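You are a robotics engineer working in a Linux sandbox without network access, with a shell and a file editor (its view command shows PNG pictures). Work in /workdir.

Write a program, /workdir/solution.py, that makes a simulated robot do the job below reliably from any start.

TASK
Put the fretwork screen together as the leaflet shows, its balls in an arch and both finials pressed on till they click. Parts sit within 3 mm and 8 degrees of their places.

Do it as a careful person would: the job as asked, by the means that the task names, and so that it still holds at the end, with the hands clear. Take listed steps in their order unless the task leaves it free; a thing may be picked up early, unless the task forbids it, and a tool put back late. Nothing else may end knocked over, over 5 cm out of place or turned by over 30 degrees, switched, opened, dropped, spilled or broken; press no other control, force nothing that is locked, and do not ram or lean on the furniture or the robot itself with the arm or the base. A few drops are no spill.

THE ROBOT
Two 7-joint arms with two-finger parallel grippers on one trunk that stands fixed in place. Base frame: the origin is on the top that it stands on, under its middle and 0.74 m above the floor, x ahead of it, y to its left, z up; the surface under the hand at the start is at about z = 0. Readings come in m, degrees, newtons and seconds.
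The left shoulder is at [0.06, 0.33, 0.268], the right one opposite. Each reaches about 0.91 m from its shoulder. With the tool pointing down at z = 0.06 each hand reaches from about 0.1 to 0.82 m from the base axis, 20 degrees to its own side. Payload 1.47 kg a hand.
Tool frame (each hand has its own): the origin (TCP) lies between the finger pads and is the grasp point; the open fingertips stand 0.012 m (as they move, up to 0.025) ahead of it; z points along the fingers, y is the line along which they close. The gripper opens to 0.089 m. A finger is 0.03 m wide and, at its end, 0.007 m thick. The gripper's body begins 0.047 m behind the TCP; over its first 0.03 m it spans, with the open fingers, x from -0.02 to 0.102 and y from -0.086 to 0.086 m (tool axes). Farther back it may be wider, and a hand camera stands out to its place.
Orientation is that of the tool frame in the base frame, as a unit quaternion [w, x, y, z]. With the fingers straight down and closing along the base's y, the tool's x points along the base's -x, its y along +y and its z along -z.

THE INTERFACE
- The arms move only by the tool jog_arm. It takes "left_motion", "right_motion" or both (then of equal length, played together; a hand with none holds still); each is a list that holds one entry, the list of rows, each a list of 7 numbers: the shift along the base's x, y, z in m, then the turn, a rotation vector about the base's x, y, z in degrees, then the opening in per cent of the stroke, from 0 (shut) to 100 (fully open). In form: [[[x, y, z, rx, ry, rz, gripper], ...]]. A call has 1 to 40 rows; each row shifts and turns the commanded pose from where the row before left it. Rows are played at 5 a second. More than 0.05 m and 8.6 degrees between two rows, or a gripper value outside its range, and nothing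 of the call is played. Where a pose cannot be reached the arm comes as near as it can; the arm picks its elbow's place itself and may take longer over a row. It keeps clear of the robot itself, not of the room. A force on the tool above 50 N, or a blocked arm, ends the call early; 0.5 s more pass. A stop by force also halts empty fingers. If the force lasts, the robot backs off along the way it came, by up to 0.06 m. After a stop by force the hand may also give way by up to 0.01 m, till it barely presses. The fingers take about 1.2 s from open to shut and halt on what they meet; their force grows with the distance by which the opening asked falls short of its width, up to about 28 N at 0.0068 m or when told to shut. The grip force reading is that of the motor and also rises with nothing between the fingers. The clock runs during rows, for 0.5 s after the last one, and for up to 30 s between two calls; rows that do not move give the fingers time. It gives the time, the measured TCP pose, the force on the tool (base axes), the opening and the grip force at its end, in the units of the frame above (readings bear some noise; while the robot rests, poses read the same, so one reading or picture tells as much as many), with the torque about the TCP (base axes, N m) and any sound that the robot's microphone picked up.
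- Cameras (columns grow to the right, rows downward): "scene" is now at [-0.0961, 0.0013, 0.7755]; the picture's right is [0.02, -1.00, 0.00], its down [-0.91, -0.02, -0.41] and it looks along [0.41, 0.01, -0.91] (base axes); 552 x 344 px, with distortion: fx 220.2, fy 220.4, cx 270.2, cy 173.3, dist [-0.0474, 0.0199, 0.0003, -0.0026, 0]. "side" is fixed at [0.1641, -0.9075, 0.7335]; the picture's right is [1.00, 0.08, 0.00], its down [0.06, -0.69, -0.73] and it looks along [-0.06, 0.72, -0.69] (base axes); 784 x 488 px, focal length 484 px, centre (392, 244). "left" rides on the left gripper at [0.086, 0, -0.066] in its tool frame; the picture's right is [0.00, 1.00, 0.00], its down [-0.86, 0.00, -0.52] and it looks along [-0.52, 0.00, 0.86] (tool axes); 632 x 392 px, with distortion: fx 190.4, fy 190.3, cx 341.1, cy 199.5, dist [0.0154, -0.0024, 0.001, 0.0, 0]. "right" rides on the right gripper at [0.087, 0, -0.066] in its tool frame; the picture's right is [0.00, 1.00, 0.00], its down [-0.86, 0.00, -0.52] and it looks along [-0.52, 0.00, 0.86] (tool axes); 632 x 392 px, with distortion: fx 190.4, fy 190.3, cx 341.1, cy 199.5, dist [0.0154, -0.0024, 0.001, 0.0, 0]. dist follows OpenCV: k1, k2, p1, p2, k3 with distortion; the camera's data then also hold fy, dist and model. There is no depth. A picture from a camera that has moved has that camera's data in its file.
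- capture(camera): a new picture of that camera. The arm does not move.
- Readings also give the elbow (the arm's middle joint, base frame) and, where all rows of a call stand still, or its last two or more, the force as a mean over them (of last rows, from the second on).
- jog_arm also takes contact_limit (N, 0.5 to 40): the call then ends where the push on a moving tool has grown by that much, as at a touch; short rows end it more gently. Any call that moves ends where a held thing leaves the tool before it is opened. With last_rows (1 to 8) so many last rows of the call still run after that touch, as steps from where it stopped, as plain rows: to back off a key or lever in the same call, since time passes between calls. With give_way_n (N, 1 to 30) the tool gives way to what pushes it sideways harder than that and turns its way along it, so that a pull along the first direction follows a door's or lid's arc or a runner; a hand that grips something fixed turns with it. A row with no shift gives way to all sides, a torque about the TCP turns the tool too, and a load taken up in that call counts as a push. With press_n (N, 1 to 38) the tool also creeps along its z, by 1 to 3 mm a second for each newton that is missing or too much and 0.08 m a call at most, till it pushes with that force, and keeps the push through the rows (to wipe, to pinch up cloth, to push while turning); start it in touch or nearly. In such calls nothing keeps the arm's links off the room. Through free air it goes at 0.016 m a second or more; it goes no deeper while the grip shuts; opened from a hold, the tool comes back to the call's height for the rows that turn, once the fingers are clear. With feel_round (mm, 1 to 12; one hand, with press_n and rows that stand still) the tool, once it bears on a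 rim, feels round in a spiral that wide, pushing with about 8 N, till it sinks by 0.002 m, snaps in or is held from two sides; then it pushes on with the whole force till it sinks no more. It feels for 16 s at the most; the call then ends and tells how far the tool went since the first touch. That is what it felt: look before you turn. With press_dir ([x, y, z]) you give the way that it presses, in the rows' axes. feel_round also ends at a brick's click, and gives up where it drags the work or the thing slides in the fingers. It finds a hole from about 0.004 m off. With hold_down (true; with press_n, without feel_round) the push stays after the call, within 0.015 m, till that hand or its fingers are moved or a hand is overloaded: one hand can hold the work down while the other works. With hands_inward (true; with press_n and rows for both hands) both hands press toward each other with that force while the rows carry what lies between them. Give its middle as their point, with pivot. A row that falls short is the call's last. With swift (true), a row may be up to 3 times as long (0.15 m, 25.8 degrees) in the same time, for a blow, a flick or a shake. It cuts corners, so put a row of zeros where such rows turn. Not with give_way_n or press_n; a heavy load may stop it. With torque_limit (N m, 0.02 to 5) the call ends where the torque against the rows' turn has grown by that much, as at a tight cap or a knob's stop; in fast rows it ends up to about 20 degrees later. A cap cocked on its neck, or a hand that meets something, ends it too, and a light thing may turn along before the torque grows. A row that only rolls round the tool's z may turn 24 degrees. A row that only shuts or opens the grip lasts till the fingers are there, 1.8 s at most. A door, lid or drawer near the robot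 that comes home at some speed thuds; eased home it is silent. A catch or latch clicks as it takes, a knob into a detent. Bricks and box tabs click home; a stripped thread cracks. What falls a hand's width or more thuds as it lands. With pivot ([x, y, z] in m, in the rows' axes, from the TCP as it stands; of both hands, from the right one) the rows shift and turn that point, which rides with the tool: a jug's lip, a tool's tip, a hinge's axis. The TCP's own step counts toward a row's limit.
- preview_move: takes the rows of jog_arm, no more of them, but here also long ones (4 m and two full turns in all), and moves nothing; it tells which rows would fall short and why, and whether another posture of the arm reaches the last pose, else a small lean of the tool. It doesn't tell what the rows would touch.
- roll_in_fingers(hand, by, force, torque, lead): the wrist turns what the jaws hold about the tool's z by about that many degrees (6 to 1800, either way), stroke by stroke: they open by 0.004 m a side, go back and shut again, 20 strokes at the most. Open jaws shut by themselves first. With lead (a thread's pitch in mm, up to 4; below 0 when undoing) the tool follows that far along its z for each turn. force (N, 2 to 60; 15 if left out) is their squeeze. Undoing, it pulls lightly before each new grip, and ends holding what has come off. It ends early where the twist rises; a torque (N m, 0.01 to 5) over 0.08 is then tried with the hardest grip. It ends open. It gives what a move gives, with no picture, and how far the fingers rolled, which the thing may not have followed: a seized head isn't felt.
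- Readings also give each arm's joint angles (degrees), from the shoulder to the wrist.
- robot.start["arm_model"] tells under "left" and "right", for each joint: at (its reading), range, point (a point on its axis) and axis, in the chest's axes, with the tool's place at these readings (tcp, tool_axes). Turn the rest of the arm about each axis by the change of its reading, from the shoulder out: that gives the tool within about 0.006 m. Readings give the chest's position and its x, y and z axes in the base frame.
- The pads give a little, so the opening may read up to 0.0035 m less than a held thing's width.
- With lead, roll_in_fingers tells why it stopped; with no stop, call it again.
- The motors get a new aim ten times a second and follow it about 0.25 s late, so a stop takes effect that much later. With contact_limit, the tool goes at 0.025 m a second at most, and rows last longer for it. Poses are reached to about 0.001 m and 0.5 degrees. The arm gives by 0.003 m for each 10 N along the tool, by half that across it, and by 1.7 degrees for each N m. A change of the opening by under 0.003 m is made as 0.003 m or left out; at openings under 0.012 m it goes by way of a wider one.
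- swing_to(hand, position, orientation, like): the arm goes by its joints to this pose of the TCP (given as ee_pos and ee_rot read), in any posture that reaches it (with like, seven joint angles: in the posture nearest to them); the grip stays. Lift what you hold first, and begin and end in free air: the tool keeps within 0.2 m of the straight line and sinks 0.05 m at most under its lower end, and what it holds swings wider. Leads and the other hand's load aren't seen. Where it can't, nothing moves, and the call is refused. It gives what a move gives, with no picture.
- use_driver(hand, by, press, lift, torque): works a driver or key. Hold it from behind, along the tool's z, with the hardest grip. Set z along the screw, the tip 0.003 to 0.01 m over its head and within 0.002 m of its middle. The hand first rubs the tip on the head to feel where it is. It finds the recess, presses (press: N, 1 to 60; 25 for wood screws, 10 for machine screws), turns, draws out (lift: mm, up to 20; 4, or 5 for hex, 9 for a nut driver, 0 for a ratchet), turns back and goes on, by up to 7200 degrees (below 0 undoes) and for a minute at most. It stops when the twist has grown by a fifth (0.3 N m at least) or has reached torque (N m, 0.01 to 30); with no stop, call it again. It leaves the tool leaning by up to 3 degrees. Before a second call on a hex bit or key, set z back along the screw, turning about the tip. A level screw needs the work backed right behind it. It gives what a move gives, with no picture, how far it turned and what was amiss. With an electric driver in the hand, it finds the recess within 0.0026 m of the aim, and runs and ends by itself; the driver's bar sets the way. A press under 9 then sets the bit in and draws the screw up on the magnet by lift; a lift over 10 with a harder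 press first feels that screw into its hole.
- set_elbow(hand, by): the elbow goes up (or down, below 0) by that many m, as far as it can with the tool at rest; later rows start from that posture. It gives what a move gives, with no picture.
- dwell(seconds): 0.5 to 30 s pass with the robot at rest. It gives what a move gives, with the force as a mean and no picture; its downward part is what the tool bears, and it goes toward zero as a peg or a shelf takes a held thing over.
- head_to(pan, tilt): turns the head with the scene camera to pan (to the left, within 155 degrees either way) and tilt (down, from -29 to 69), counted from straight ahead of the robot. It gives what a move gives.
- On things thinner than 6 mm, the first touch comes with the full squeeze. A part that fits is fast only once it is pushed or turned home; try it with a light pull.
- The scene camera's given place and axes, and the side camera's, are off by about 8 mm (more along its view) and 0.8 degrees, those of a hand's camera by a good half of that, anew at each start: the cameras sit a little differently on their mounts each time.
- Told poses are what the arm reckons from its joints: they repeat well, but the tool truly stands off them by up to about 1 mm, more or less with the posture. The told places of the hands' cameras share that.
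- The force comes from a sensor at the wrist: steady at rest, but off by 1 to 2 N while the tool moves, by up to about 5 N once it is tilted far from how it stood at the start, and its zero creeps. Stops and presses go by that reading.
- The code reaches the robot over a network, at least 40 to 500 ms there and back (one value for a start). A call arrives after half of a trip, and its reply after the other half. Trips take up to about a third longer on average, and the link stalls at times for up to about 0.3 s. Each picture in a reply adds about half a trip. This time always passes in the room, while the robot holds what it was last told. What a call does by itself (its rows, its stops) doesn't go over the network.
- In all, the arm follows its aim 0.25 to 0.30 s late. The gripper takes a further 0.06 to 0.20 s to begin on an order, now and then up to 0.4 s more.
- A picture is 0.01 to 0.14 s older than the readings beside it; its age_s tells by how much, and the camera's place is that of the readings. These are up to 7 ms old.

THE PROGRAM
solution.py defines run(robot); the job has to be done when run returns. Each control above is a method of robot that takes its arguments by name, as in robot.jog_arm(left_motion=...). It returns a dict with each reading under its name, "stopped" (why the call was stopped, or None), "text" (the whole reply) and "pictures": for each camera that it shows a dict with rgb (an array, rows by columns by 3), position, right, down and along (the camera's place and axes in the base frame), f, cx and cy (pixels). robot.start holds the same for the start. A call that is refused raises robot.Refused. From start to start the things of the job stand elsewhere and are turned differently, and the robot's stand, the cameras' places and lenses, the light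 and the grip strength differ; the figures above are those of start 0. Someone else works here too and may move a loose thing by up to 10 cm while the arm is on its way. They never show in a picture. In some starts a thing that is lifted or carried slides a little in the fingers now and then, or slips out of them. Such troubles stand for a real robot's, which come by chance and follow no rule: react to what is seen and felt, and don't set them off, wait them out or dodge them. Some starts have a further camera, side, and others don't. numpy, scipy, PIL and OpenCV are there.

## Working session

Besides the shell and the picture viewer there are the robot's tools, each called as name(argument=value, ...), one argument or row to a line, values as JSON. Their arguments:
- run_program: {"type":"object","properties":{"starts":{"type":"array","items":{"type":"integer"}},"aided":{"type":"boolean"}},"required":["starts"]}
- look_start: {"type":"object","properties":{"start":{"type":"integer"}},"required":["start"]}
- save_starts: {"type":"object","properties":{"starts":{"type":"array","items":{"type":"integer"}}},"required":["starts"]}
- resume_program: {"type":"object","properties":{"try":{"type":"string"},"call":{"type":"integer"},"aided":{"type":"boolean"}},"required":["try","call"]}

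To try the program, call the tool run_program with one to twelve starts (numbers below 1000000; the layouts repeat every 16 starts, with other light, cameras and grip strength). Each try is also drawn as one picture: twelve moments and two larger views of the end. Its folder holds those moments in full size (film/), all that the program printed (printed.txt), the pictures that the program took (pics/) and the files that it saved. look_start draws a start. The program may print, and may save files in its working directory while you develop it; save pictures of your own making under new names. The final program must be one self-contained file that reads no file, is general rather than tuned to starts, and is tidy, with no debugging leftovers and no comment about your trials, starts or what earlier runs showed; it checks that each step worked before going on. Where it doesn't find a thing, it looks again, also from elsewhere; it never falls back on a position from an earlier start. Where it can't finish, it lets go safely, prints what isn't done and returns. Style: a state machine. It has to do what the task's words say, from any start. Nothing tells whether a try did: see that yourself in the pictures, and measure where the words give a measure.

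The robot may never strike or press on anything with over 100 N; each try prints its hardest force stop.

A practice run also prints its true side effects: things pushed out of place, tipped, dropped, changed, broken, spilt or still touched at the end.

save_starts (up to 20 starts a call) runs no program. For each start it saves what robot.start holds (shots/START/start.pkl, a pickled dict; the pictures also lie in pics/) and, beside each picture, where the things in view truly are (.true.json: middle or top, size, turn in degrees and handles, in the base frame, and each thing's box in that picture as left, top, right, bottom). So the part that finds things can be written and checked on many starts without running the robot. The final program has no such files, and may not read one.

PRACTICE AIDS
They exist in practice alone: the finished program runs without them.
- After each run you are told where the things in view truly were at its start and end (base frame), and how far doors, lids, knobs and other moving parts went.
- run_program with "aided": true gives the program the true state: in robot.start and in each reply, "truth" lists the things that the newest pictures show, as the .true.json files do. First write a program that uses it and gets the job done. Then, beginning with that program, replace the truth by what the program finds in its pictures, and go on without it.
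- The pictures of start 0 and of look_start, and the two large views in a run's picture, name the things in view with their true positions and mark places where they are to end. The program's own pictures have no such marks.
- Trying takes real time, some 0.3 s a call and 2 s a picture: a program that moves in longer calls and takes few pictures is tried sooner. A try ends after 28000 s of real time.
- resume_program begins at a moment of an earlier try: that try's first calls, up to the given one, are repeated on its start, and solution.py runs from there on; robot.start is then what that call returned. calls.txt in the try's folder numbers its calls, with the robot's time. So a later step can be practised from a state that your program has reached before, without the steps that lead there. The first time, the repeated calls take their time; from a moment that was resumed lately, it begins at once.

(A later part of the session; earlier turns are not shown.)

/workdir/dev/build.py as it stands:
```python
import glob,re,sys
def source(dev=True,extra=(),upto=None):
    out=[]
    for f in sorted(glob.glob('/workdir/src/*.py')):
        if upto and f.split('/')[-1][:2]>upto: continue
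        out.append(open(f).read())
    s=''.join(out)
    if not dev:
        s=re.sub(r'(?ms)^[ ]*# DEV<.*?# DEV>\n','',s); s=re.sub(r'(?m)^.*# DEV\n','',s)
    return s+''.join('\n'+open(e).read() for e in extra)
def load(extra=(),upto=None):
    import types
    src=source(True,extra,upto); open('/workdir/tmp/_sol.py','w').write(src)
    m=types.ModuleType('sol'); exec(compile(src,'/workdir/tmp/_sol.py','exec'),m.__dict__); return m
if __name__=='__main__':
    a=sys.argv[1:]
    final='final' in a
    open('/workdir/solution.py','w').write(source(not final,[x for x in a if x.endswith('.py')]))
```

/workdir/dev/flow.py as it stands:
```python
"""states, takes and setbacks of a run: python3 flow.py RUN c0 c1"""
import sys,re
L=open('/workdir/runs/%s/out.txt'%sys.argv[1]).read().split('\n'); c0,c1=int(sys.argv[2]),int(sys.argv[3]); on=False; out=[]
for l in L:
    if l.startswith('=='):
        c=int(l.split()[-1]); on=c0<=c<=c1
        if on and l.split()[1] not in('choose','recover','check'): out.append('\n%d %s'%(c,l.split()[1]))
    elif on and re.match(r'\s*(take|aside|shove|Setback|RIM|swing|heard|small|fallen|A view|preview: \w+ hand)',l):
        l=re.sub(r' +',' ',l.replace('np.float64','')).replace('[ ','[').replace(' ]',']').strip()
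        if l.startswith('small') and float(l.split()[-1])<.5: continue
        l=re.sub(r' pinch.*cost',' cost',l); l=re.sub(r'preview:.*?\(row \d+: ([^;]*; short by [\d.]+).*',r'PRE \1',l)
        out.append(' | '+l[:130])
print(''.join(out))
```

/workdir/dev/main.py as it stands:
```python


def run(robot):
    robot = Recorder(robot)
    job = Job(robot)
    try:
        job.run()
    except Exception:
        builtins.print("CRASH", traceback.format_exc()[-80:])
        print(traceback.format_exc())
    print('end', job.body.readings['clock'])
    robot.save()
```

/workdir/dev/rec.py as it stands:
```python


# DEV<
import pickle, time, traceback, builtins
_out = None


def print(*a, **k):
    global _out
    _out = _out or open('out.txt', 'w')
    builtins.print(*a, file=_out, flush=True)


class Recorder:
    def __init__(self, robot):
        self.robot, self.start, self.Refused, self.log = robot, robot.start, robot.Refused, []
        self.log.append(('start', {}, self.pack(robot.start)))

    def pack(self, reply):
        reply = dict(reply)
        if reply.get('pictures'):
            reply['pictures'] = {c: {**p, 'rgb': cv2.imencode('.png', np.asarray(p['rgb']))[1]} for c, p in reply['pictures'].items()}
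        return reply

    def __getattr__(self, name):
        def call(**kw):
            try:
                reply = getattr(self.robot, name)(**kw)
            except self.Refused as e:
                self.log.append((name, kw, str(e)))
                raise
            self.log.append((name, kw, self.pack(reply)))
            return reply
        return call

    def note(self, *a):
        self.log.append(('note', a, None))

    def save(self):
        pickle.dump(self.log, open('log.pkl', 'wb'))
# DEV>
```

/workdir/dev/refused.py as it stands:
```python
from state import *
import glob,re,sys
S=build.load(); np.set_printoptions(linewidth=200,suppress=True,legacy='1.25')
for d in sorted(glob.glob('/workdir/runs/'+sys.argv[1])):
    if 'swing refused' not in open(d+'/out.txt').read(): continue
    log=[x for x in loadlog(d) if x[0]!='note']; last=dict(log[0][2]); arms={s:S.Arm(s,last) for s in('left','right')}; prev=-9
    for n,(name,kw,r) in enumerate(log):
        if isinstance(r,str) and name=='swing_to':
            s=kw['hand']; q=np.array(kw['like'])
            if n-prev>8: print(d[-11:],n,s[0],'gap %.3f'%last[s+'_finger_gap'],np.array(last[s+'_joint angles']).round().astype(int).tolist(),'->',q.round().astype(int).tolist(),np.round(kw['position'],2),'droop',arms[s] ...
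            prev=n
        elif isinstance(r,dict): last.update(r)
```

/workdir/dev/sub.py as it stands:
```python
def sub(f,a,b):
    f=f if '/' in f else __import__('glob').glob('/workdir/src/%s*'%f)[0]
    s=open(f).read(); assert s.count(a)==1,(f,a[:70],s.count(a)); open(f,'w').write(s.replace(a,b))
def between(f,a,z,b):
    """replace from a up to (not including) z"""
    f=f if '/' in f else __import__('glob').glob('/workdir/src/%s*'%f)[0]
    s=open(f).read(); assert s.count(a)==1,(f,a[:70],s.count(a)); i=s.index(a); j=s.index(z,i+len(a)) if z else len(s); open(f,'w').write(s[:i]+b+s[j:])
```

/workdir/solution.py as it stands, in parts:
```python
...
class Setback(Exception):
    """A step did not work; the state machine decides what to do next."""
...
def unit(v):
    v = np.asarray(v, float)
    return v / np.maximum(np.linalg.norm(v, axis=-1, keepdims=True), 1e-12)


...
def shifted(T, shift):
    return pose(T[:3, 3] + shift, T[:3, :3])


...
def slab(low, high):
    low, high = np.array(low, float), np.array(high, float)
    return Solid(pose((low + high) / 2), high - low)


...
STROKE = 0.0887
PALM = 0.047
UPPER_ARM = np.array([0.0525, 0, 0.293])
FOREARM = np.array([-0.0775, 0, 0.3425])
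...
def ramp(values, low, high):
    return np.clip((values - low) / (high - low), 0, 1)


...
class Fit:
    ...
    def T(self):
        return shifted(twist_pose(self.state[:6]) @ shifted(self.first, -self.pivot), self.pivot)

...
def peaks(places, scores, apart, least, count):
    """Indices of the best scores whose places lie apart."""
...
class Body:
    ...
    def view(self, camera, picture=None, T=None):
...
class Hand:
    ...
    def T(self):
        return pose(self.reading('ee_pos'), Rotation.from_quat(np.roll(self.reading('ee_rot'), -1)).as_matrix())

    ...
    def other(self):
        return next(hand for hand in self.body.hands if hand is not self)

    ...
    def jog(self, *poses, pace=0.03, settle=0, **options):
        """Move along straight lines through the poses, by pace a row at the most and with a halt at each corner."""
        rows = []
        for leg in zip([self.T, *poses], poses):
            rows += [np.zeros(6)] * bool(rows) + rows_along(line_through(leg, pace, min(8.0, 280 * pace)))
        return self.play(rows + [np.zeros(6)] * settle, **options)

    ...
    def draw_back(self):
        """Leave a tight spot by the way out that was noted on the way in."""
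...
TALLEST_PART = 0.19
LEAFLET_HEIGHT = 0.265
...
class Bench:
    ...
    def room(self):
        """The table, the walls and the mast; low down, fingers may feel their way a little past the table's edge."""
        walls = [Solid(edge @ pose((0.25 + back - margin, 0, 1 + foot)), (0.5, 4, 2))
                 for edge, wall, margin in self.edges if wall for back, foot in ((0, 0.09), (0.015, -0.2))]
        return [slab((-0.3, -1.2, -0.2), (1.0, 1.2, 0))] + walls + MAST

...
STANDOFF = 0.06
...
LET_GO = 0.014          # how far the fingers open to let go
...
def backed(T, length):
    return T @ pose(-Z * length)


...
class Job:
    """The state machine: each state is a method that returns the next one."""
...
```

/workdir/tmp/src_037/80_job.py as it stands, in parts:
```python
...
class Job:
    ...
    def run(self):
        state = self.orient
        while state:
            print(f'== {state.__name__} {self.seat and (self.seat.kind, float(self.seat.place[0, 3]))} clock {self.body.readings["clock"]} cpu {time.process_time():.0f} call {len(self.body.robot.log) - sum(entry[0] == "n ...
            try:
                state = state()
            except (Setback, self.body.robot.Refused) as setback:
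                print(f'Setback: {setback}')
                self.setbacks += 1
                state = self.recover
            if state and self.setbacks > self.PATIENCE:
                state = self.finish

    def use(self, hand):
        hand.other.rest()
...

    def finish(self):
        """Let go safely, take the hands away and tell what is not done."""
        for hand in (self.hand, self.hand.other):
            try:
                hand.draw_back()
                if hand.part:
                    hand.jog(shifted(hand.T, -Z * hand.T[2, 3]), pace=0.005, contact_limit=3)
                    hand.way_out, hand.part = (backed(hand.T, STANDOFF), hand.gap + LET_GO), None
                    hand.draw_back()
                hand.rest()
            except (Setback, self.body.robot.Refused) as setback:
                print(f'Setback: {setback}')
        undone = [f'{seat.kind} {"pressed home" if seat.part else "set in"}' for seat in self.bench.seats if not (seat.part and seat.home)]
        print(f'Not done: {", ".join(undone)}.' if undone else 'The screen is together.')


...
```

```bash
cd /workdir/dev; python3 flow.py 037_start93 618 660 | cut -c1-210 | head -50; python3 flow.py 037_start99 495 610 | grep -v 'small\|review' | cut -c1-200 | head -60; python3 refused.py '037_start9[35]' | cut -c1-260 | head -30
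```

```text
630 place | swing refused [101. -40. -147. 140. -159. -87. 21.] | swing refused [90. -46. -134. 140. -163. -84. 31.] | Setback: the right hand cannot get there
634 place | swing refused [101. -40. -147. 140. -159. -87. 21.] | swing refused [90. -46. -134. 140. -163. -84. 31.] | Setback: the right hand cannot get there
638 place | swing refused [101. -40. -147. 140. -159. -87. 21.] | swing refused [90. -46. -134. 140. -163. -84. 31.] | Setback: the right hand cannot get there
642 place
654 press | heard snap

497 press | heard snap
510 fetch | Setback: the right hand cannot get there
524 fetch | PRE the arm would meet the robot's body; short by 0.029 | PRE the arm would meet the robot's body; short by 0.029 | Setback: the right hand cannot get there
543 fetch | Setback: the right hand cannot get there
558 free | shove finial right cost -56 from [0.114 -0.417 0.011] by [-0.042 -0.08 0.] z [-0.21 0.67 -0.71]
578 free | shove finial right cost -22 from [0.111 -0.422 0.012] by [-0.046 -0.077 0.] z [-0.17 0.69 -0.71]
598 fetch | take finial right lean 120 cost 233 opening 0.048 z [-0.27 0.26 -0.93] yaw 137 q [-101. -47. 47. 171. 24. 69. 139.]
608 put_aside | aside finial [0.099 -0.466 0.014] -> [0.324 -0.094 0.015]
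037_start93 120 r gap 0.035 [53, -6, -23, 162, 21, 66, -165] -> [71, -1, -20, 138, 7, 77, -36] [ 0.2  -0.1   0.12] droop [0.] it found no way there; nothing moved
037_start93 632 r gap 0.026 [59, 3, -128, 153, -143, -70, 68] -> [101, -40, -147, 140, -159, -87, 21] [ 0.2  -0.32  0.22] droop [0.02] it found no way there; nothing moved
037_start95 152 l gap 0.012 [106, 14, -111, 138, -4, 85, -38] -> [105, -20, -75, 139, -30, 88, -50] [0.31 0.28 0.14] droop [0.] it found no way there; nothing moved
037_start95 187 l gap 0.012 [102, 15, -100, 127, 4, 84, -56] -> [102, -9, -52, 112, -13, 99, -84] [0.32 0.11 0.29] droop [0.] it found no way there; nothing moved
```

```bash
cd /workdir; awk '/what things look like$/{f=1} /- the robot$/{exit} f' solution.py
```

```text
# ----------------------------------------------------------------------------- what things look like

SMOOTH, SHARP, HOLE = range(3)


def ring(count):
    return heading(np.arange(count) * 360 / count)


def edge_rows(points, first, second, kind):
    """Edge samples: a point, the normals of the two faces that meet there, the kind of edge."""
    points, first, second = np.broadcast_arrays(points, first, second)
    return np.concatenate([points, first, second, np.full(points.shape[:-1] + (1,), kind)], -1).reshape(-1, 10)


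class Turned:
    """A round piece; its profile is a list of (radius, height) in mm, from the foot up."""

    def __init__(self, profile, spacing=0.003):
        self.profile = np.array(profile, float) / 1000
        corners = np.vstack([[0, self.profile[0, 1]], self.profile, [0, self.profile[-1, 1]]])
        normals = unit(np.diff(corners, axis=0)) @ [[0, -1], [1, 0]]
        spokes, before, after = (heading(np.arange(36) * 10.0 + offset) for offset in (0, -5, 5))
        rows = []
        for a, b, (out, up) in zip(corners[1:], corners[2:-1], normals[1:]):
            n = max(1, round(np.linalg.norm(b - a) / spacing))
            rows += [edge_rows(r * spokes + z * Z, out * before + up * Z, out * after + up * Z, SMOOTH)
                     for r, z in a + np.outer((np.arange(n) + 0.5) / n, b - a) if out > 0.05]
        for (r, z), a, b in zip(self.profile, normals, normals[1:]):
            if a[0] * b[1] - a[1] * b[0] > 0.01:
                spokes = ring(round(9 * r / spacing))
                rows.append(edge_rows(r * spokes + z * Z, a[0] * spokes + a[1] * Z, b[0] * spokes + b[1] * Z,
                                      SHARP if a @ b < 0.6 else SMOOTH))
        self.edges = np.vstack(rows)

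    def depth(self, points):
        r, z = self.profile.T
        side = np.interp(points[..., 2], z + 1e-9 * np.arange(len(z)), r) - np.hypot(points[..., 0], points[..., 1])
        return np.minimum(side, np.minimum(points[..., 2] - z[0], z[-1] - points[..., 2]))


class Squared:
    """A box on the shape's axis, in mm; the edges round its foot may be left out."""

    def __init__(self, length, width, low, high, spacing=0.004, foot=True):
        self.half, self.centre = np.array([length, width, high - low]) / 2000, Z * (low + high) / 2000
        rows = []
        for (a, b, along), s, t in itertools.product(((X, Y, Z), (X, Z, Y), (Y, Z, X)), (-1, 1), (-1, 1)):
            if foot or t * b[2] >= 0:
                n = max(2, round(2 * self.half @ along / spacing))
                places = s * a + t * b + np.outer((2 * np.arange(n) + 1) / n - 1, along)
                rows.append(edge_rows(self.centre + places * self.half, s * a, t * b, SHARP))
        self.edges = np.vstack(rows)

    def depth(self, points):
        return (self.half - np.abs(points - self.centre)).min(-1)


def round_hole(x, height, radius, face=1):
    """The rim, in mm, of a hole in an upper (1) or lower (-1) face."""
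    spokes = ring(20)
    return edge_rows(([x, 0, height] + radius * spokes) / 1000, face * Z, -spokes, HOLE)


def square_hole(x, height, width):
    return np.vstack([edge_rows(([x, 0, height] + width * (out / 2 + np.outer(np.linspace(-0.38, 0.38, 6), np.cross(Z, out)))) / 1000,
                                Z, -out, HOLE) for out in ring(4)])


class Shape:
    """A thing's edges and bulk in its own frame, whose origin is the middle of its foot."""

    def __init__(self, colour, pieces, holes=(), boxes=None):
        self.colour, self.pieces = colour, pieces
        edges = np.vstack([piece.edges for piece in pieces])
        buried = self.depth(edges[:, :3] + 0.0007 * unit(edges[:, 3:6] + edges[:, 6:9])) > 1e-4
        self.edges = np.vstack([edges[~buried], *holes])
        self.low, self.high = edges[:, :3].min(0), edges[:, :3].max(0)
        self.middle, self.length = (self.low + self.high) / 2, (self.high - self.low).max()
        self.boxes = boxes or [(pose(self.middle), self.high - self.low, 0)]

    def depth(self, points):
        return np.max([piece.depth(points) for piece in self.pieces], 0)

    def centred(self, middle, axis, across=X):
        """The pose with this middle and axis."""
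        return axis_pose(middle - unit(axis) * self.middle[2], axis, across)

    def solids(self, T, margin=0.0):
        return [Solid(T @ place, size, radius + margin) for place, size, radius in self.boxes]

    def spheres(self):
        """Spheres that cover the thing, for carrying it clear of others."""
        spheres = []
        for place, size, radius in self.boxes:
            cell = max(min(size), radius)
            counts = np.maximum(np.ceil(np.array(size) / cell - 0.01), 1) + (np.array(size) > 0) * (radius > 0)
            spans = np.array(size) / 2 - (0 if radius else cell / 2)
            spheres += [(*apply(place, centre), radius or 0.75 * cell)
                        for centre in itertools.product(*(np.linspace(-s, s, int(n)) for s, n in zip(spans, counts)))]
        return np.array(spheres)

    def outline(self, eye):
        """Edge points seen from eye, their outward normals across the line of sight, their kinds.

        Of the kinds, SMOOTH now stands for the silhouette and SHARP for creases within it."""
        points, first, second, kinds = self.edges[:, :3], self.edges[:, 3:6], self.edges[:, 6:9], self.edges[:, 9]
        sight = unit(eye - points)
        a, b = (first * sight).sum(1), (second * sight).sum(1)
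        crease = (kinds == SHARP) & (a > 0.15) & (b > 0.15)
        seen = np.flatnonzero(np.where(kinds == HOLE, a > 0.25, crease | (a * b < 0)))
        steps = np.array([0.002, 0.004, 0.007, 0.011, 0.016, 0.024, 0.036, 0.055, 0.08])
        behind = self.depth(points[seen] + steps[:, None, None] * sight[seen]).max(0) > 3e-4
        seen = seen[~behind | (kinds[seen] == HOLE)]
        first, second, kinds = first[seen], second[seen], kinds[seen]
        normals = unit(np.cross(np.cross(first, second), sight[seen]))
        outward = np.where(kinds[:, None] == HOLE, -second, first + second)
        normals *= np.where((normals * outward).sum(1) < 0, -1, 1)[:, None]
        return points[seen], normals, np.where(kinds == HOLE, HOLE, np.where(crease[seen], SHARP, SMOOTH))


def stick(low, high, radius):
    """A round obstacle on a shape's axis, in mm."""
    return pose(Z * (low + high) / 2000), (0, 0, (high - low) / 1000), radius / 1000


def spindle_shape(shoulder):
    """shoulder: the height of the collar that carries the ball."""
    belly = 24 + 0.3 * (shoulder - 32)
    return Shape('red', [Turned([(4.8, 0), (6, 1.2), (6, 19), (10, 19), (10, 24), (8, 24), (9, belly), (7.6, shoulder - 8),
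                                 (10, shoulder - 4.5), (10, shoulder), (6, shoulder), (6, 149), (3, 157)])],
                 boxes=[stick(26, shoulder - 6, 10.5), stick(5, 152, 6)])


TENON = 0.019
SPINDLE_HOLES = (-100, -50, 0, 50, 100)
POST_HOLES = (-155, 155)
SHOULDERS = {'low spindle': 45, 'middle spindle': 71, 'high spindle': 96}
PEGS = [(x, 40, 12) for x in (-99, -33, 33, 99)] + [(x, -40, 12) for x in (-66, 0, 66)]
LEAFLET_SLOPE = 62
SHAPES = {
    **{name: spindle_shape(shoulder) for name, shoulder in SHOULDERS.items()},
    'post': Shape('red', [Squared(16, 16, 0, 19), Squared(28, 28, 19, 144), Turned([(6, 144), (6, 168), (3, 176)])],
                  boxes=[(pose(0.0815 * Z), (0.028, 0.028, 0.125), 0), stick(8, 12, 9), stick(144, 171, 6)]),
    'ball': Shape('pale', [Turned([(17.8 * np.cos(a), 16 + 18.15 * np.sin(a)) for a in np.linspace(-1.079, 1.079, 13)])],
                  [round_hole(0, 32, 6.8), round_hole(0, 0, 6.8, -1)], [stick(16, 16, 17.5)]),
    'finial': Shape('pale', [Turned([(12.2, 0), (13, 15), (12.4, 17), (12.5, 23), (11.1, 29), (8.1, 35), (2.5, 40)])],
                    [round_hole(0, 0, 6.5, -1)], [stick(10, 27, 13.5)]),
    'bottom rail': Shape('red', [Squared(360, 36, 0, 26, 0.008, foot=False)],
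                         [round_hole(x, 24.5, 6.4) for x in SPINDLE_HOLES] + [square_hole(x, 25, 16.7) for x in POST_HOLES]),
    'top rail': Shape('red', [Squared(360, 36, 0, 18, 0.008)], [round_hole(x, 16, 6.5) for x in SPINDLE_HOLES + POST_HOLES]),
    'jig': Shape('pale', [Squared(270, 78, 0, 12, 0.02)],
                 boxes=[(pose(0.006 * Z), size, 0) for size in ((0.27, 0.078, 0.012), (0.4, 0.036, 0.012))]),
    'peg': Shape('pale', [Turned([(4, 0), (4, 10)], 0.002)], boxes=[stick(0, 7, 4)]),
    'block': Shape('pale', [Squared(240, 150, 0, 26, 0.01)]),
    'board': Shape('pale', [Squared(260, 140, 0, 12, 0.01)]),
    'leaflet': Shape('plain', [Squared(420, 297, -1, 0, 0.02, foot=False)], boxes=[(pose(-0.06 * Z), (0.42, 0.3, 0.12), 0)]),
}


# ----------------------------------------------------------------------------- pictures

STEPS = 4096            # to the unit, in a compact image


def ramp(values, low, high):
    return np.clip((values - low) / (high - low), 0, 1)


def camera_pose(picture):
    axes = np.column_stack([picture['right'], picture['down'], picture['along']])
    return pose(picture['position'], Rotation.from_matrix(axes).as_matrix())


def twist_pose(twist):
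    return pose(twist[:3], Rotation.from_rotvec(twist[3:]).as_matrix())


def hues(rgb):
    """Two colour ratios that do not change with brightness: red to green, green to blue."""
    return -np.diff(np.log(cv2.GaussianBlur(rgb.astype(np.float32), (0, 0), 0.8) + 6), axis=-1)


def compact(image):
    """An image of values within 8 either way, in half the memory."""
    return np.rint(np.clip(image, -7.9, 7.9) * STEPS).astype(np.int16)


def sample(image, pixels):
    """A compact image's values at pixel positions, zero outside."""
    flat = pixels.reshape(-1, 2).astype(np.float32)
    padded = np.resize(flat, (len(flat) // 512 + 1, 512, 2))
    values = cv2.remap(image, padded, None, cv2.INTER_LINEAR).reshape((-1,) + image.shape[2:])
    return values[:len(flat)].reshape(pixels.shape[:-1] + image.shape[2:]) / np.float32(STEPS)


class View:
    """A picture with its camera, its colours judged against the table's, and what the robot hides in it."""

    def __init__(self, picture, T, wobble):
        self.rgb, self.T, self.wobble = np.asarray(picture['rgb']), T, np.array(wobble)
        self.focal = np.array([picture['f'], picture.get('fy', picture['f'])])
        self.centre = np.array([picture['cx'], picture['cy']])
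        self.lens = picture.get('dist', [0] * 5)
        self.robot = np.full(self.rgb.shape[:2], 9.0, np.float32)
        self.colours, self.masks, self.flows = None, {}, {}

    @property
    def eye(self):
        return self.T[:3, 3]

    def rigid(self, frame=np.eye(4)):
        """The same picture with its camera taken as exact, and given in another frame."""
        view = copy.copy(self)
        view.T, view.wobble = inverse(frame) @ self.T, np.full(2, 1e-3)
        return view

    def pixels(self, seen):
        """Pixel positions of points given in the camera's frame."""
        x, y = np.moveaxis(seen[..., :2] / np.maximum(seen[..., 2:], 1e-3), -1, 0)
        r2, (k1, k2, p1, p2, k3) = np.minimum(x * x + y * y, 6), self.lens
        gain = 1 + r2 * (k1 + r2 * (k2 + r2 * k3))
        return np.stack([x * gain + 2 * p1 * x * y + p2 * (r2 + 2 * x * x),
                         y * gain + 2 * p2 * x * y + p1 * (r2 + 2 * y * y)], -1) * self.focal + self.centre

    def project(self, points):
        """Pixel positions of points, and whether they are in the picture and not behind the robot."""
        seen = apply(inverse(self.T), points)
        pixels = self.pixels(seen)
        return pixels, self.shows(seen, pixels)

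    def shows(self, seen, pixels):
        inside = np.all((pixels > 2) & (pixels < np.array(self.robot.shape[::-1]) - 3), -1) & (seen[..., 2] > 0.02)
        column, row = np.moveaxis(np.rint(pixels * inside[..., None]).astype(int), -1, 0)
        return inside & (self.robot[row, column] > np.linalg.norm(seen, axis=-1) - 0.002)

    def hide(self, spheres):
        """Note what lies behind the spheres."""
        centres = apply(inverse(self.T), spheres[:, :3])
        ranges = np.linalg.norm(centres, axis=1)
        for i in np.argsort(-ranges):
            if centres[i, 2] > spheres[i, 3] * 1.1 + 0.1 * ranges[i]:
                radius = spheres[i, 3] / np.sqrt(1 - (spheres[i, 3] / ranges[i]) ** 2)
                rim = self.pixels(apply(axis_pose(centres[i], centres[i]), radius * ring(12)))
                cv2.fillConvexPoly(self.robot, np.rint(np.clip(rim, -3000, 3000)).astype(np.int32), float(ranges[i]))
        self.robot = cv2.erode(self.robot, np.ones((3, 3), np.uint8))

    def table_colour(self):
        """The commonest light colour on the table before the robot, and on how many pixels that rests."""
        pixels, shown = self.project(np.stack(np.meshgrid(np.arange(0, 0.5, 0.008), np.arange(-0.5, 0.5, 0.008), [0]), -1))
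        rgb = 255 * sample(compact(cv2.GaussianBlur(self.rgb / 255, (0, 0), 1.5)), pixels[shown])
        rgb = rgb[rgb.max(1, initial=0) < 235]
        if len(rgb) < 100:
            return np.zeros(2), 0
        ratios = -np.diff(np.log(rgb[rgb.mean(1) > 0.6 * np.percentile(rgb.mean(1), 80)] + 6))
        white = np.percentile(ratios, 30, axis=0)
        for _ in range(4):
            alike = np.linalg.norm((ratios - white) / [0.04, 0.08], axis=1) < 1
            white = np.median(ratios[alike], 0) if alike.any() else white
        return white, int(alike.sum())

    def balance(self, white):
        """Sort the picture's colours, given the table's."""
        redder, yellower = np.moveaxis(hues(self.rgb) - white.astype(np.float32), -1, 0)
        wall = ramp(yellower - 2 * redder, 0.14, 0.24) * ramp(yellower, 0.2, 0.3)
        red = ramp(redder, 0.22, 0.34)
        glaring = ramp(cv2.blur(self.rgb.max(-1).astype(np.float32), (3, 3)), 215, 240) * ramp(yellower, 0.02, 0.09)
        tinted, rest = np.maximum(ramp(redder + 0.3 * yellower, 0.08, 0.15), glaring), (1 - red) * (1 - wall)
        self.masks = {'red': compact(red), 'wall': compact(wall), 'pale': compact(tinted * rest), 'plain': compact((1 - tinted) * rest)}
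        rgb = self.rgb * np.exp([-white[0], 0, white[1]]) / np.percentile(self.rgb[..., 1], 80)
        self.colours = compact(cv2.GaussianBlur(rgb @ np.array([[0.33, 1.4, 0], [0.34, -1.4, 1.0], [0.33, 0, -1.0]]), (0, 0), 0.6))

    def flow(self, blur):
        """The direction of the edges round each pixel as a doubled angle, of length 1 at clear edges."""
        if blur not in self.flows:
            dx, dy = (cv2.Sobel(self.colours, cv2.CV_32F, *order, scale=0.125 / STEPS) for order in ((1, 0), (0, 1)))
            xx, xy, yy = ((a * b).sum(-1) for a, b in ((dx, dx), (dx, dy), (dy, dy)))
            flow = np.dstack([xx - yy, 2 * xy]) / (cv2.GaussianBlur(xx + yy, (0, 0), 1.0) + 0.025 ** 2)[..., None]
            self.flows[blur] = compact(cv2.GaussianBlur(np.clip(flow, -1.2, 1.2), (0, 0), blur))
        return self.flows[blur]

    def edges(self, shape, T, solids=()):
        """The visible edge points of a shape at a pose in the camera's frame, with their pixels and normals."""
< truncated lines 284-322 >
... - eye) @ solid.T[:3, :3] + 1e-12
                a, b = (-half - start) / way, (half - start) / way
                blocked |= np.maximum(np.minimum(a, b).max(1), 0) < np.minimum(np.maximum(a, b).min(1), 1)
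    return blocked


class Fit:
    """The pose at which a shape's edges best meet those in some views.

    spread: how far the pose may be off, three shifts in mm and three turns in degrees about the pivot.
    mount: the same for a camera mount that all the views share.  Each view may also wobble on its own."""

    def __init__(self, shape, T, views, spread, reach=0.004, solids=(), pivot=None, mount=(1e-3,) * 6):
        self.shape, self.views, self.solids, self.first = shape, views, solids, T
        self.pivot = apply(T, shape.middle) if pivot is None else pivot
        scale = np.repeat([1e-3, np.pi / 180], 3)
        spreads = np.concatenate([spread * scale, mount * scale] + [np.repeat(v.wobble, 3) * scale for v in views])
        self.state = np.zeros(len(spreads))
        for share in (1, 1, 0.6, 0.4, 0.25, 0.1, 0.1):
            self.solve(reach * share, spreads)
        self.mount = twist_pose(self.state[6:12])
        self.judge()

    @property
    def T(self):
        return shifted(twist_pose(self.state[:6]) @ shifted(self.first, -self.pivot), self.pivot)

    def camera(self, i):
        return self.views[i].T @ twist_pose(self.state[6:12] + self.state[12 + 6 * i:18 + 6 * i])

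    def edges(self, i):
        return self.views[i].edges(self.shape, inverse(self.camera(i)) @ self.T, self.solids)

    def solve(self, reach, spreads):
        matches = []
        for i, view in enumerate(self.views):
            seen, pixels, normals, kinds = self.edges(i)
            if len(seen) > 3:
                gain = view.focal[0] / seen[:, 2]
                span = np.clip(reach * gain, 2, 16)
                offsets, trust = view.match(self.shape.colour, pixels, normals, kinds, span)
                pull = gain[:, None] * np.column_stack([normals, -(normals * seen[:, :2]).sum(1) / seen[:, 2]])
                camera, J = self.camera(i), np.zeros((len(seen), len(spreads)))
                J[:, :3] = pull @ camera[:3, :3].T
                J[:, 3:6] = np.cross(apply(camera, seen) - self.pivot - self.state[:3], J[:, :3])
                J[:, 6:12] = J[:, 12 + 6 * i:18 + 6 * i] = -np.hstack([pull, np.cross(seen, pull)])
                matches.append((J * spreads, offsets, trust, span))
        if matches:
            J, offsets, trust, span = (np.concatenate(column) for column in zip(*matches))
            step = np.zeros(len(spreads))
            for width in (1.0, 0.5, 0.3, 0.25):
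                weights = trust / (1 + ((offsets - J @ step) / (width * span)) ** 2) ** 2
                step = np.linalg.solve(J.T * weights @ J + np.eye(len(step)), J.T * weights @ offsets - self.state / spreads)
            self.state += step * spreads

    def judge(self):
        """seen: how many edge points show; quality: their share that the pictures bear out."""
        self.seen, borne = 0, 0.0
        for i, view in enumerate(self.views):
            _, pixels, normals, kinds = self.edges(i)
            pixels, normals, kinds = (a[kinds != SHARP] for a in (pixels, normals, kinds))
            if len(pixels) > 3:
                offsets, trust = view.match(self.shape.colour, pixels, normals, kinds, np.full(len(pixels), 2.0))
                aligned = ramp((sample(view.flow(0.6), pixels + offsets[:, None] * normals) * doubled(normals)).sum(1), 0.1, 0.5)
                self.seen += len(pixels)
                borne += (trust * aligned * ramp(np.abs(offsets), 1.5, 0.7)).sum()
        self.quality = borne / max(self.seen, 20)


def doubled(normals):
    x, y = np.moveaxis(normals, -1, 0)
    return np.stack([x * x - y * y, 2 * x * y], -1)


# ----------------------------------------------------------------------------- finding things

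def lattice(*ranges):
    """Points on a grid; each range is (first, last, step) or one number."""
    return np.stack(np.meshgrid(*(np.arange(*r) if np.ndim(r) else [r] for r in ranges), indexing='ij'), -1)


def colour_votes(views, colour, points, solids=()):
    """How many views show the colour at each point, and how many show the point at all."""
    votes, counts = np.zeros((2,) + points.shape[:-1])
    for view in views:
        pixels, shown = view.project(points)
        if len(solids):
            shown &= ~hidden(view.eye, points.reshape(-1, 3), solids).reshape(shown.shape)
        votes += shown * sample(view.masks[colour], pixels)
        counts += shown
    return votes, counts


def colour_map(views, colour, points, solids=()):
    """1 where the views agree on the colour, -1 where they agree on another, 0 where none sees."""
    votes, counts = colour_votes(views, colour, points, solids)
    return ((2 * votes - counts) / np.maximum(counts, 1)).astype(np.float32)


def table_edges(views):
    """The far, left and right edge, each as a pose whose x points off the table, and whether it is a wall.

    An edge is where the table's colour ends, both sharply and for good, with little wall before it."""
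    best = (-np.inf, None)
    for tilt in range(-5, 6):
        total, edges = 0, []
        for yaw, width in ((0, 0.45), (90, 0.35), (-90, 0.35)):
            frame = flat_pose(0.25, 0, 0, yaw + tilt)
            points = apply(frame, lattice((0.1, 1.1, 0.004), (-width, width, 0.015), 0)[:, :, 0])
            table, wall = ((votes / np.maximum(counts, 1)).sum(1) / (np.count_nonzero(counts, 1) + 8)
                           for votes, counts in (colour_votes(views, colour, points) for colour in ('plain', 'wall')))
            drops = sum(np.convolve(table - wall, np.repeat([-1, 1], n) / n, 'same') for n in (4, 25)) - 0.045 * np.cumsum(wall)
            total += drops.max()
            edges.append(frame @ pose(X * (0.098 + 0.004 * drops.argmax())))
        best = max(best, (total, edges), key=lambda item: item[0])
    beyond = lattice((0.03, 0.15, 0.01), (-0.4, 0.4, 0.015), 0)
    return [(edge, colour_votes(views, 'pale', apply(edge, beyond))[0].sum()
             <= 0.25 * colour_votes(views, 'wall', apply(edge, beyond))[0].sum()) for edge in best[1]]


def plank_poses(views, colour, half, count, solids=(), near=(0.3, 0), radius=0.9):
    """Likely places of a flat box of a colour, the best first; half: half its length and width, its height."""
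    step, reach = 0.005, np.linalg.norm(half[:2]) + 0.02
    span = radius + reach
    points = lattice((max(near[0] - span, -0.15), min(near[0] + span, 0.7), step),
                     (max(near[1] - span, -0.9), min(near[1] + span, 0.9), step), half[2])[:, :, 0]
    seen = colour_map(views, colour, points, solids)
    patch = lattice((-reach, reach, step), (-reach, reach, step), 0)[:, :, 0]
    yaws, scores = np.arange(0, 180, 3), []
    for yaw in yaws:
        beyond = (np.abs(patch @ turn(Z * yaw)) - half)[..., :2].max(-1)
        inside, round_it = beyond < 0, (beyond > 0.003) & (beyond < 0.016)
        scores.append(cv2.filter2D(seen, -1, (inside / inside.sum() - 0.6 * round_it / round_it.sum()).astype(np.float32),
                                   borderType=cv2.BORDER_CONSTANT))
    best, turns, poses = np.max(scores, 0), np.argmax(scores, 0), []
    best[np.linalg.norm(points[..., :2] - near[:2], axis=-1) > radius] = -2
    for _ in range(count):
        cell = np.unravel_index(best.argmax(), best.shape)
        T = flat_pose(*points[cell][:2], 0, yaws[turns[cell]])
        poses.append((float(best[cell]), T))
        best[np.all(np.abs(apply(inverse(T), points))[..., :2] < np.add(half[:2], 0.015), -1)] = -2
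    return poses


def leaflet_pose(views, near=(0.46, 0), span=(0.16, 0.6), step=0.008):
    """The leaflet leans back on the far half of the table: a plain page against the wall."""
    page, best = SHAPES['leaflet'], (-np.inf, None)
    up = lattice((-1, 1.01, 0.2), 1, 0).reshape(-1, 3)
    sides = lattice((-1, 1.1, 2), (-0.9, 0.95, 0.2), 0).reshape(-1, 3)
    rim, out = np.vstack([up, sides, -up]) * page.high, np.vstack([up * Y, sides * X, -up * Y])
    places = lattice(*((at - by, at + by, step) for at, by in zip(near, span)),
                     page.high[1] * np.sin(np.radians(LEAFLET_SLOPE))).reshape(-1, 1, 3)
    for yaw in np.arange(-15, 16, 375 * step):
        R, scores = turn(Z * (yaw - 90)) @ turn(X * LEAFLET_SLOPE), 0
        for view in views:
            (inner, shown), (outer, _) = (view.project(places + (rim + s * step * out) @ R.T) for s in (-1, 1))
            contrast = sample(view.masks['plain'], inner) - sample(view.masks['plain'], outer)
            edge = (sample(view.flow(1.2), (inner + outer) / 2) * doubled(unit(outer - inner))).sum(-1)
            scores = scores + (shown * (contrast + edge)).mean(1)
        best = max(best, (scores.max(), pose(places[scores.argmax(), 0], R)), key=lambda item: item[0])
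    return best[1]


def witnesses(views, point, solids=(), count=4):
    """The nearest views that show a point and what is round it."""
    around = point + 0.015 * np.vstack([ring(6), Z])
    clear = [view for view in views if view.project(around)[1].all() and hidden(view.eye, around, solids).sum() < 3]
    return sorted(clear, key=lambda view: np.linalg.norm(view.eye - point) / view.focal[0])[:count]


def sightings(views, shape, axes, places, solids=()):
    """How clearly the views show a shape's outline with its middle at each place and along each axis."""
    scores = np.zeros((len(places), len(axes)))
    tiles = np.floor(places[:, :2] / 0.04) @ [1, 1000]
    for tile in np.unique(tiles):
        members = tiles == tile
        middle = places[members].mean(0)
        chosen = witnesses(views, middle, solids)
        for view in chosen:
            shifts = (view.project(places[members])[0] - view.project(middle)[0])[:, None]
            flow = view.flow(1.0 if np.linalg.norm(view.eye - middle) > 0.22 else 2.0)
            for i, axis in enumerate(axes):
                _, pixels, normals, kinds = view.edges(shape, inverse(view.T) @ shape.centred(middle, axis))
                pixels, normals = pixels[kinds == SMOOTH][::2], normals[kinds == SMOOTH][::2]
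                if len(pixels) > 5:
                    edge = (sample(flow, pixels + shifts) * doubled(normals)).sum(-1)
                    inside = sample(view.masks[shape.colour], pixels - 2.5 * normals + shifts)
                    scores[members, i] += (edge * (0.3 + 0.7 * inside)).mean(1) / (len(chosen) + 0.3)
    return scores


def peaks(places, scores, apart, least, count):
    """Indices of the best scores whose places lie apart."""
    scores, found = scores.copy(), []
    while len(found) < count and len(scores) and scores.max() > least:
        found.append(int(scores.argmax()))
        scores[np.linalg.norm((places - places[found[-1]])[:, :2], axis=1) < apart] = -np.inf
    return found


@functools.cache
def dome(step):
    """Directions from straight up to level, some degrees apart."""
    return np.vstack([np.cos(tilt) * Z + np.sin(tilt) * ring(max(1, int(360 / step * np.sin(tilt))))
                      for tilt in np.radians(np.arange(0, 91, step))])


def bore_evidence(views, centre, axes):
    """How plainly the views show the rim of a ball's bore, darker within, at the ends of each axis."""
    frames = np.swapaxes([axis_pose(centre, axis)[:3, :3] for axis in axes], 1, 2)
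    evidence, weight = np.zeros((2, len(axes)))
    for view, end in itertools.product(views, (1, -1)):
        within, rim, beyond = (centre + (radius * ring(16) + end * 0.016 * Z) @ frames for radius in (0.0045, 0.0068, 0.0091))
        inner, middle, outer = (view.project(points)[0] for points in (within, rim, beyond))
        dark, light = (np.maximum(sample(view.colours, pixels)[..., 0], 0.02) for pixels in (inner, outer))
        along = unit(np.roll(middle, 1, 1) - np.roll(middle, -1, 1))
        edge = np.maximum(-(sample(view.flow(1.0), middle) * doubled(along)).sum(-1), 0)
        contrast = np.tanh(np.log(light / dark) / 0.3)
        facing = ramp((unit(view.eye - rim) * unit(rim - centre)).sum(-1), 0.05, 0.35) * ramp(end * axes @ unit(view.eye - centre), 0.1, 0.6)[:, None]
        evidence += (facing * (0.2 + edge) * contrast).mean(1)
        weight += facing.mean(1)
    return evidence / (weight + 0.3)


def true_bore(views, centre, axis):
    """The bore of a ball: along the expected axis, unless another shows much more plainly."""
    axes = np.vstack([axis, dome(6)])
    evidence = bore_evidence(views, centre, axes)
    best = axes[evidence.argmax()]
    return best * np.sign(best @ axis) if evidence.max() > max(evidence[np.abs(axes @ axis) > 0.97].max() + 0.25, 0.55) else axis


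def stray_red(views, points, known, solids):
    """Those of the points at which the views show something red that is none of the known red solids."""
    points = points[colour_votes(views, 'red', points)[0] > 1.5]
    ayes, noes = np.zeros((2, len(points)))
    for view in views:
        pixels, shown = view.project(points)
        shown &= ~hidden(view.eye, points, solids)
        red = sample(view.masks['red'], pixels)
        ayes += shown * red * ~hidden(view.eye, points + 3 * unit(points - view.eye), known)
        noes += shown * (1 - red)
    return points[(ayes > 1.5) & (ayes > 2.5 * noes)]


def sticks_among(points, length, count):
    """Straight runs of points, the fullest first, each as its two ends."""
    random, runs = np.random.default_rng(0), []
    while len(runs) < count and len(points) > 12:
        best = np.zeros(len(points), bool)
        for a, b in points[random.integers(len(points), size=(600, 2))]:
            if 0.03 < np.linalg.norm(b - a) < length:
                offsets = points - (a + b) / 2
                run = (np.linalg.norm(np.cross(offsets, unit(b - a)), axis=1) < 0.016) & (np.abs(offsets @ unit(b - a)) < 0.7 * length)
                best = max(best, run, key=np.sum)
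        if best.sum() < 12:
            break
        middle = points[best].mean(0)
        axis = np.linalg.svd(points[best] - middle, full_matrices=False)[2][0]
        along = (points[best] - middle) @ axis
        runs.append((middle + along.min() * axis, middle + along.max() * axis))
        points = points[~best]
    return runs


def upright_places(views, places, count, solids=()):
    """At which of the places something red stands upright."""
    for heights in ((0.09,), (0.04, 0.07, 0.1, 0.125, 0.15)):
        votes, counts = colour_votes(views, 'red', places[:, None] + np.outer(heights, Z), solids)
        scores = votes.sum(1) / (counts.sum(1) + 0.5 * len(heights))
        places, scores = places[scores > 0.3], scores[scores > 0.3]
    tops = [(np.linalg.norm(places - places[i], axis=1) < 0.025) & (scores > 0.85 * scores[i]) for i in peaks(places, scores, 0.04, 0.55, count)]
    return np.array([places[top].mean(0) for top in tops])
```

```bash
cd /workdir; python3 - <<'E'
import ast,re,collections
s=open('solution.py').read(); t=ast.parse(s)
words=collections.Counter(re.findall(r'\w+',s))
defs=[]
for n in ast.walk(t):
    if isinstance(n,(ast.FunctionDef,ast.ClassDef)): defs.append(n.name)
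for n in t.body:
    if isinstance(n,ast.Assign):
        defs+= [x.id for tg in n.targets for x in ast.walk(tg) if isinstance(x,ast.Name)]
    if isinstance(n,(ast.Import,ast.ImportFrom)): defs+=[(a.asname or a.name) for a in n.names]
print('unused defs',[d for d in defs if words[d]<2])
# attributes stored but never loaded
st={n.attr for n in ast.walk(t) if isinstance(n,ast.Attribute) and isinstance(n.ctx,ast.Store)}
ld={n.attr for n in ast.walk(t) if isinstance(n,ast.Attribute) and isinstance(n.ctx,ast.Load)}
print('attrs never read',st-ld)
for f in ast.walk(t):
    if isinstance(f,ast.FunctionDef):
        stores={n.id for n in ast.walk(f) if isinstance(n,ast.Name) and isinstance(n.ctx,ast.Store)}|{a.arg for a in f.args.args}
        loads={n.id for n in ast.walk(f) if isinstance(n,ast.Name) and isinstance(n.ctx,ast.Load)}
        u=stores-loads-{'_','self'}
        if u: print(f.name,u)
import builtins
allnames={n.id for n in ast.walk(t) if isinstance(n,ast.Name) and isinstance(n.ctx,ast.Store)}|set(defs)|{a.arg for n in ast.walk(t) if isinstance(n,ast.arguments) for a in n.args+[x for x in (n.vararg,n.kwarg) if x]}|{n.name for n in ast.walk(t) if isinstance(n,ast.ExceptHandler)}
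print('undefined',{n.id for n in ast.walk(t) if isinstance(n,ast.Name)}-allnames-set(dir(builtins)))
print('longest',max(map(len,s.splitlines())), 'over140',sum(len(l)>140 for l in s.splitlines()))
print('triple blanks',len(re.findall(r'\n\n\n\n',s)))
E
```

```text
unused defs ['PALM']
attrs never read set()
undefined {'pace', 'settle'}
longest 150 over140 4
triple blanks 0
```

```bash
cd /workdir/dev; grep -l CRASH ../runs/0[23]*/printed.txt | tail -5; python3 - <<'E'
from sub import *
sub('10',"PALM = 0.047\n","")
sub('80',"""            try:
                state = state()
            except (Setback, self.body.robot.Refused) as setback:
                print(f'Setback: {setback}')
                self.setbacks += 1
                state = self.recover
            if state and self.setbacks > self.PATIENCE:
                state = self.finish
""","""            state = self.attempt(state)
            if state and self.setbacks > self.PATIENCE:
                state = self.finish

    def attempt(self, step):
        \"\"\"Take a step; a refused call or a search that yields nothing to work with is a setback too.\"\"\"
        try:
            return step()
        except (Setback, self.body.robot.Refused, LookupError, ValueError) as setback:
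            print(f'Setback: {setback}')
            if isinstance(setback, (LookupError, ValueError)):  # DEV
                builtins.print('CRASH', traceback.format_exc()[-300:])  # DEV
            self.setbacks += 1
            return self.recover
""")
between('80',"    def finish(self):","        undone = [","""    def put_down(self):
        \"\"\"Lower the held part till it touches what is below, and let it go there.\"\"\"
        hand = self.hand
        hand.jog(shifted(hand.T, -Z * hand.T[2, 3]), pace=0.005, contact_limit=3)
        hand.way_out, hand.part = (backed(hand.T, STANDOFF), hand.gap + LET_GO), None
        hand.draw_back()

    def finish(self):
        \"\"\"Let go safely, take the hands away and tell what is not done.\"\"\"
        hand = self.hand
        for let_go in (self.put_aside, self.put_down):
            self.attempt(hand.draw_back)
            if hand.part:
                self.attempt(let_go)
        self.attempt(hand.rest)
        self.attempt(hand.other.rest)
""")
E
cat sub.py; tail -32 ../src/80_job.py; cd ..; python3 dev/build.py final; awk 'length>140{print FILENAME": "FNR": "$0}' solution.py
```

```text
def sub(f,a,b):
    f=f if '/' in f else __import__('glob').glob('/workdir/src/%s*'%f)[0]
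    s=open(f).read(); assert s.count(a)==1,(f,a[:70],s.count(a)); open(f,'w').write(s.replace(a,b))
def between(f,a,z,b):
    """replace from a up to (not including) z"""
    f=f if '/' in f else __import__('glob').glob('/workdir/src/%s*'%f)[0]
    s=open(f).read(); assert s.count(a)==1,(f,a[:70],s.count(a)); i=s.index(a); j=s.index(z,i+len(a)) if z else len(s); open(f,'w').write(s[:i]+b+s[j:])
            return self.orient
        self.refusals += 1
        if hand.part and self.seat and self.refusals < 4:
            seats = self.seats_for(part)
            self.seat = seats[seats.index(self.seat) - 1]
            return self.place
        if hand.part:
            return self.put_aside
        return self.check if self.part else self.choose

    def put_down(self):
        """Lower the held part till it touches what is below, and let it go there."""
        hand = self.hand
        hand.jog(shifted(hand.T, -Z * hand.T[2, 3]), pace=0.005, contact_limit=3)
        hand.way_out, hand.part = (backed(hand.T, STANDOFF), hand.gap + LET_GO), None
        hand.draw_back()

    def finish(self):
        """Let go safely, take the hands away and tell what is not done."""
        hand = self.hand
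        for let_go in (self.put_aside, self.put_down):
            self.attempt(hand.draw_back)
            if hand.part:
                self.attempt(let_go)
        self.attempt(hand.rest)
        self.attempt(hand.other.rest)
        undone = [f'{seat.kind} {"pressed home" if seat.part else "set in"}' for seat in self.bench.seats if not (seat.part and seat.home)]
        print(f'Not done: {", ".join(undone)}.' if undone else 'The screen is together.')


def run(robot):
    Job(robot).run()
solution.py: 1001:         facing = ramp((unit(view.eye - rim) * unit(rim - centre)).sum(-1), 0.05, 0.35) * ramp(end * axes @ unit(view.eye - centre), 0.1, 0.6)[:, None]
solution.py: 1054:     tops = [(np.linalg.norm(places - places[i], axis=1) < 0.025) & (scores > 0.85 * scores[i]) for i in peaks(places, scores, 0.04, 0.55, count)]
solution.py: 1464:         return self.room() + [slab((0.05, -1, 0), (0.7, 1, TALLEST_PART))] + (leaflets or [slab((0.4, -1, 0), (0.7, 1, LEAFLET_HEIGHT + 0.01))])
solution.py: 1567:         floors = [Solid(edge @ pose(X * 2), (4, 8, 0.002)) for edge, wall, _ in self.edges if not wall] + [slab((-4, -4, -0.002), (-0.15, 4, 0))]
```

```bash
cd /workdir/dev; python3 - <<'E'
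from sub import *
sub('40',"""        facing = ramp((unit(view.eye - rim) * unit(rim - centre)).sum(-1), 0.05, 0.35) * ramp(end * axes @ unit(view.eye - centre), 0.1, 0.6)[:, None]
""","""        facing = ramp((unit(view.eye - rim) * unit(rim - centre)).sum(-1), 0.05, 0.35)
        facing = facing * ramp(end * axes @ unit(view.eye - centre), 0.1, 0.6)[:, None]
""")
sub('40',"""(scores > 0.85 * scores[i]) for i in peaks(places, scores, 0.04, 0.55, count)]""","""(scores > 0.85 * scores[i])
            for i in peaks(places, scores, 0.04, 0.55, count)]""")
sub('60',"""        return self.room() + [slab((0.05, -1, 0), (0.7, 1, TALLEST_PART))] + (leaflets or [slab((0.4, -1, 0), (0.7, 1, LEAFLET_HEIGHT + 0.01))])
""","""        far_half = [slab((0.4, -1, 0), (0.7, 1, LEAFLET_HEIGHT + 0.01))]
        return self.room() + [slab((0.05, -1, 0), (0.7, 1, TALLEST_PART))] + (leaflets or far_half)
""")
sub('60',""" for edge, wall, _ in self.edges if not wall] + [slab((-4, -4, -0.002), (-0.15, 4, 0))]
""",""" for edge, wall, _ in self.edges if not wall]
        floors.append(slab((-4, -4, -0.002), (-0.15, 4, 0)))
""")
E
cat > quit.py <<'E'


# practice rig: give up with a part in the hand, to exercise the safe end
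def _giving_up(self):
    self.setbacks = 99
    if self.body.robot.start['left_ee_pos'][1] * 1e4 % 2 < 1:
        print('   RIG no put_aside')
        self.put_aside = lambda: [][0]
    raise Setback('rig')


Job.place = _giving_up
E
cd ..; python3 dev/build.py dev/quit.py dev/rec.py dev/main.py; grep -c giving_up solution.py
```

```text
2
```

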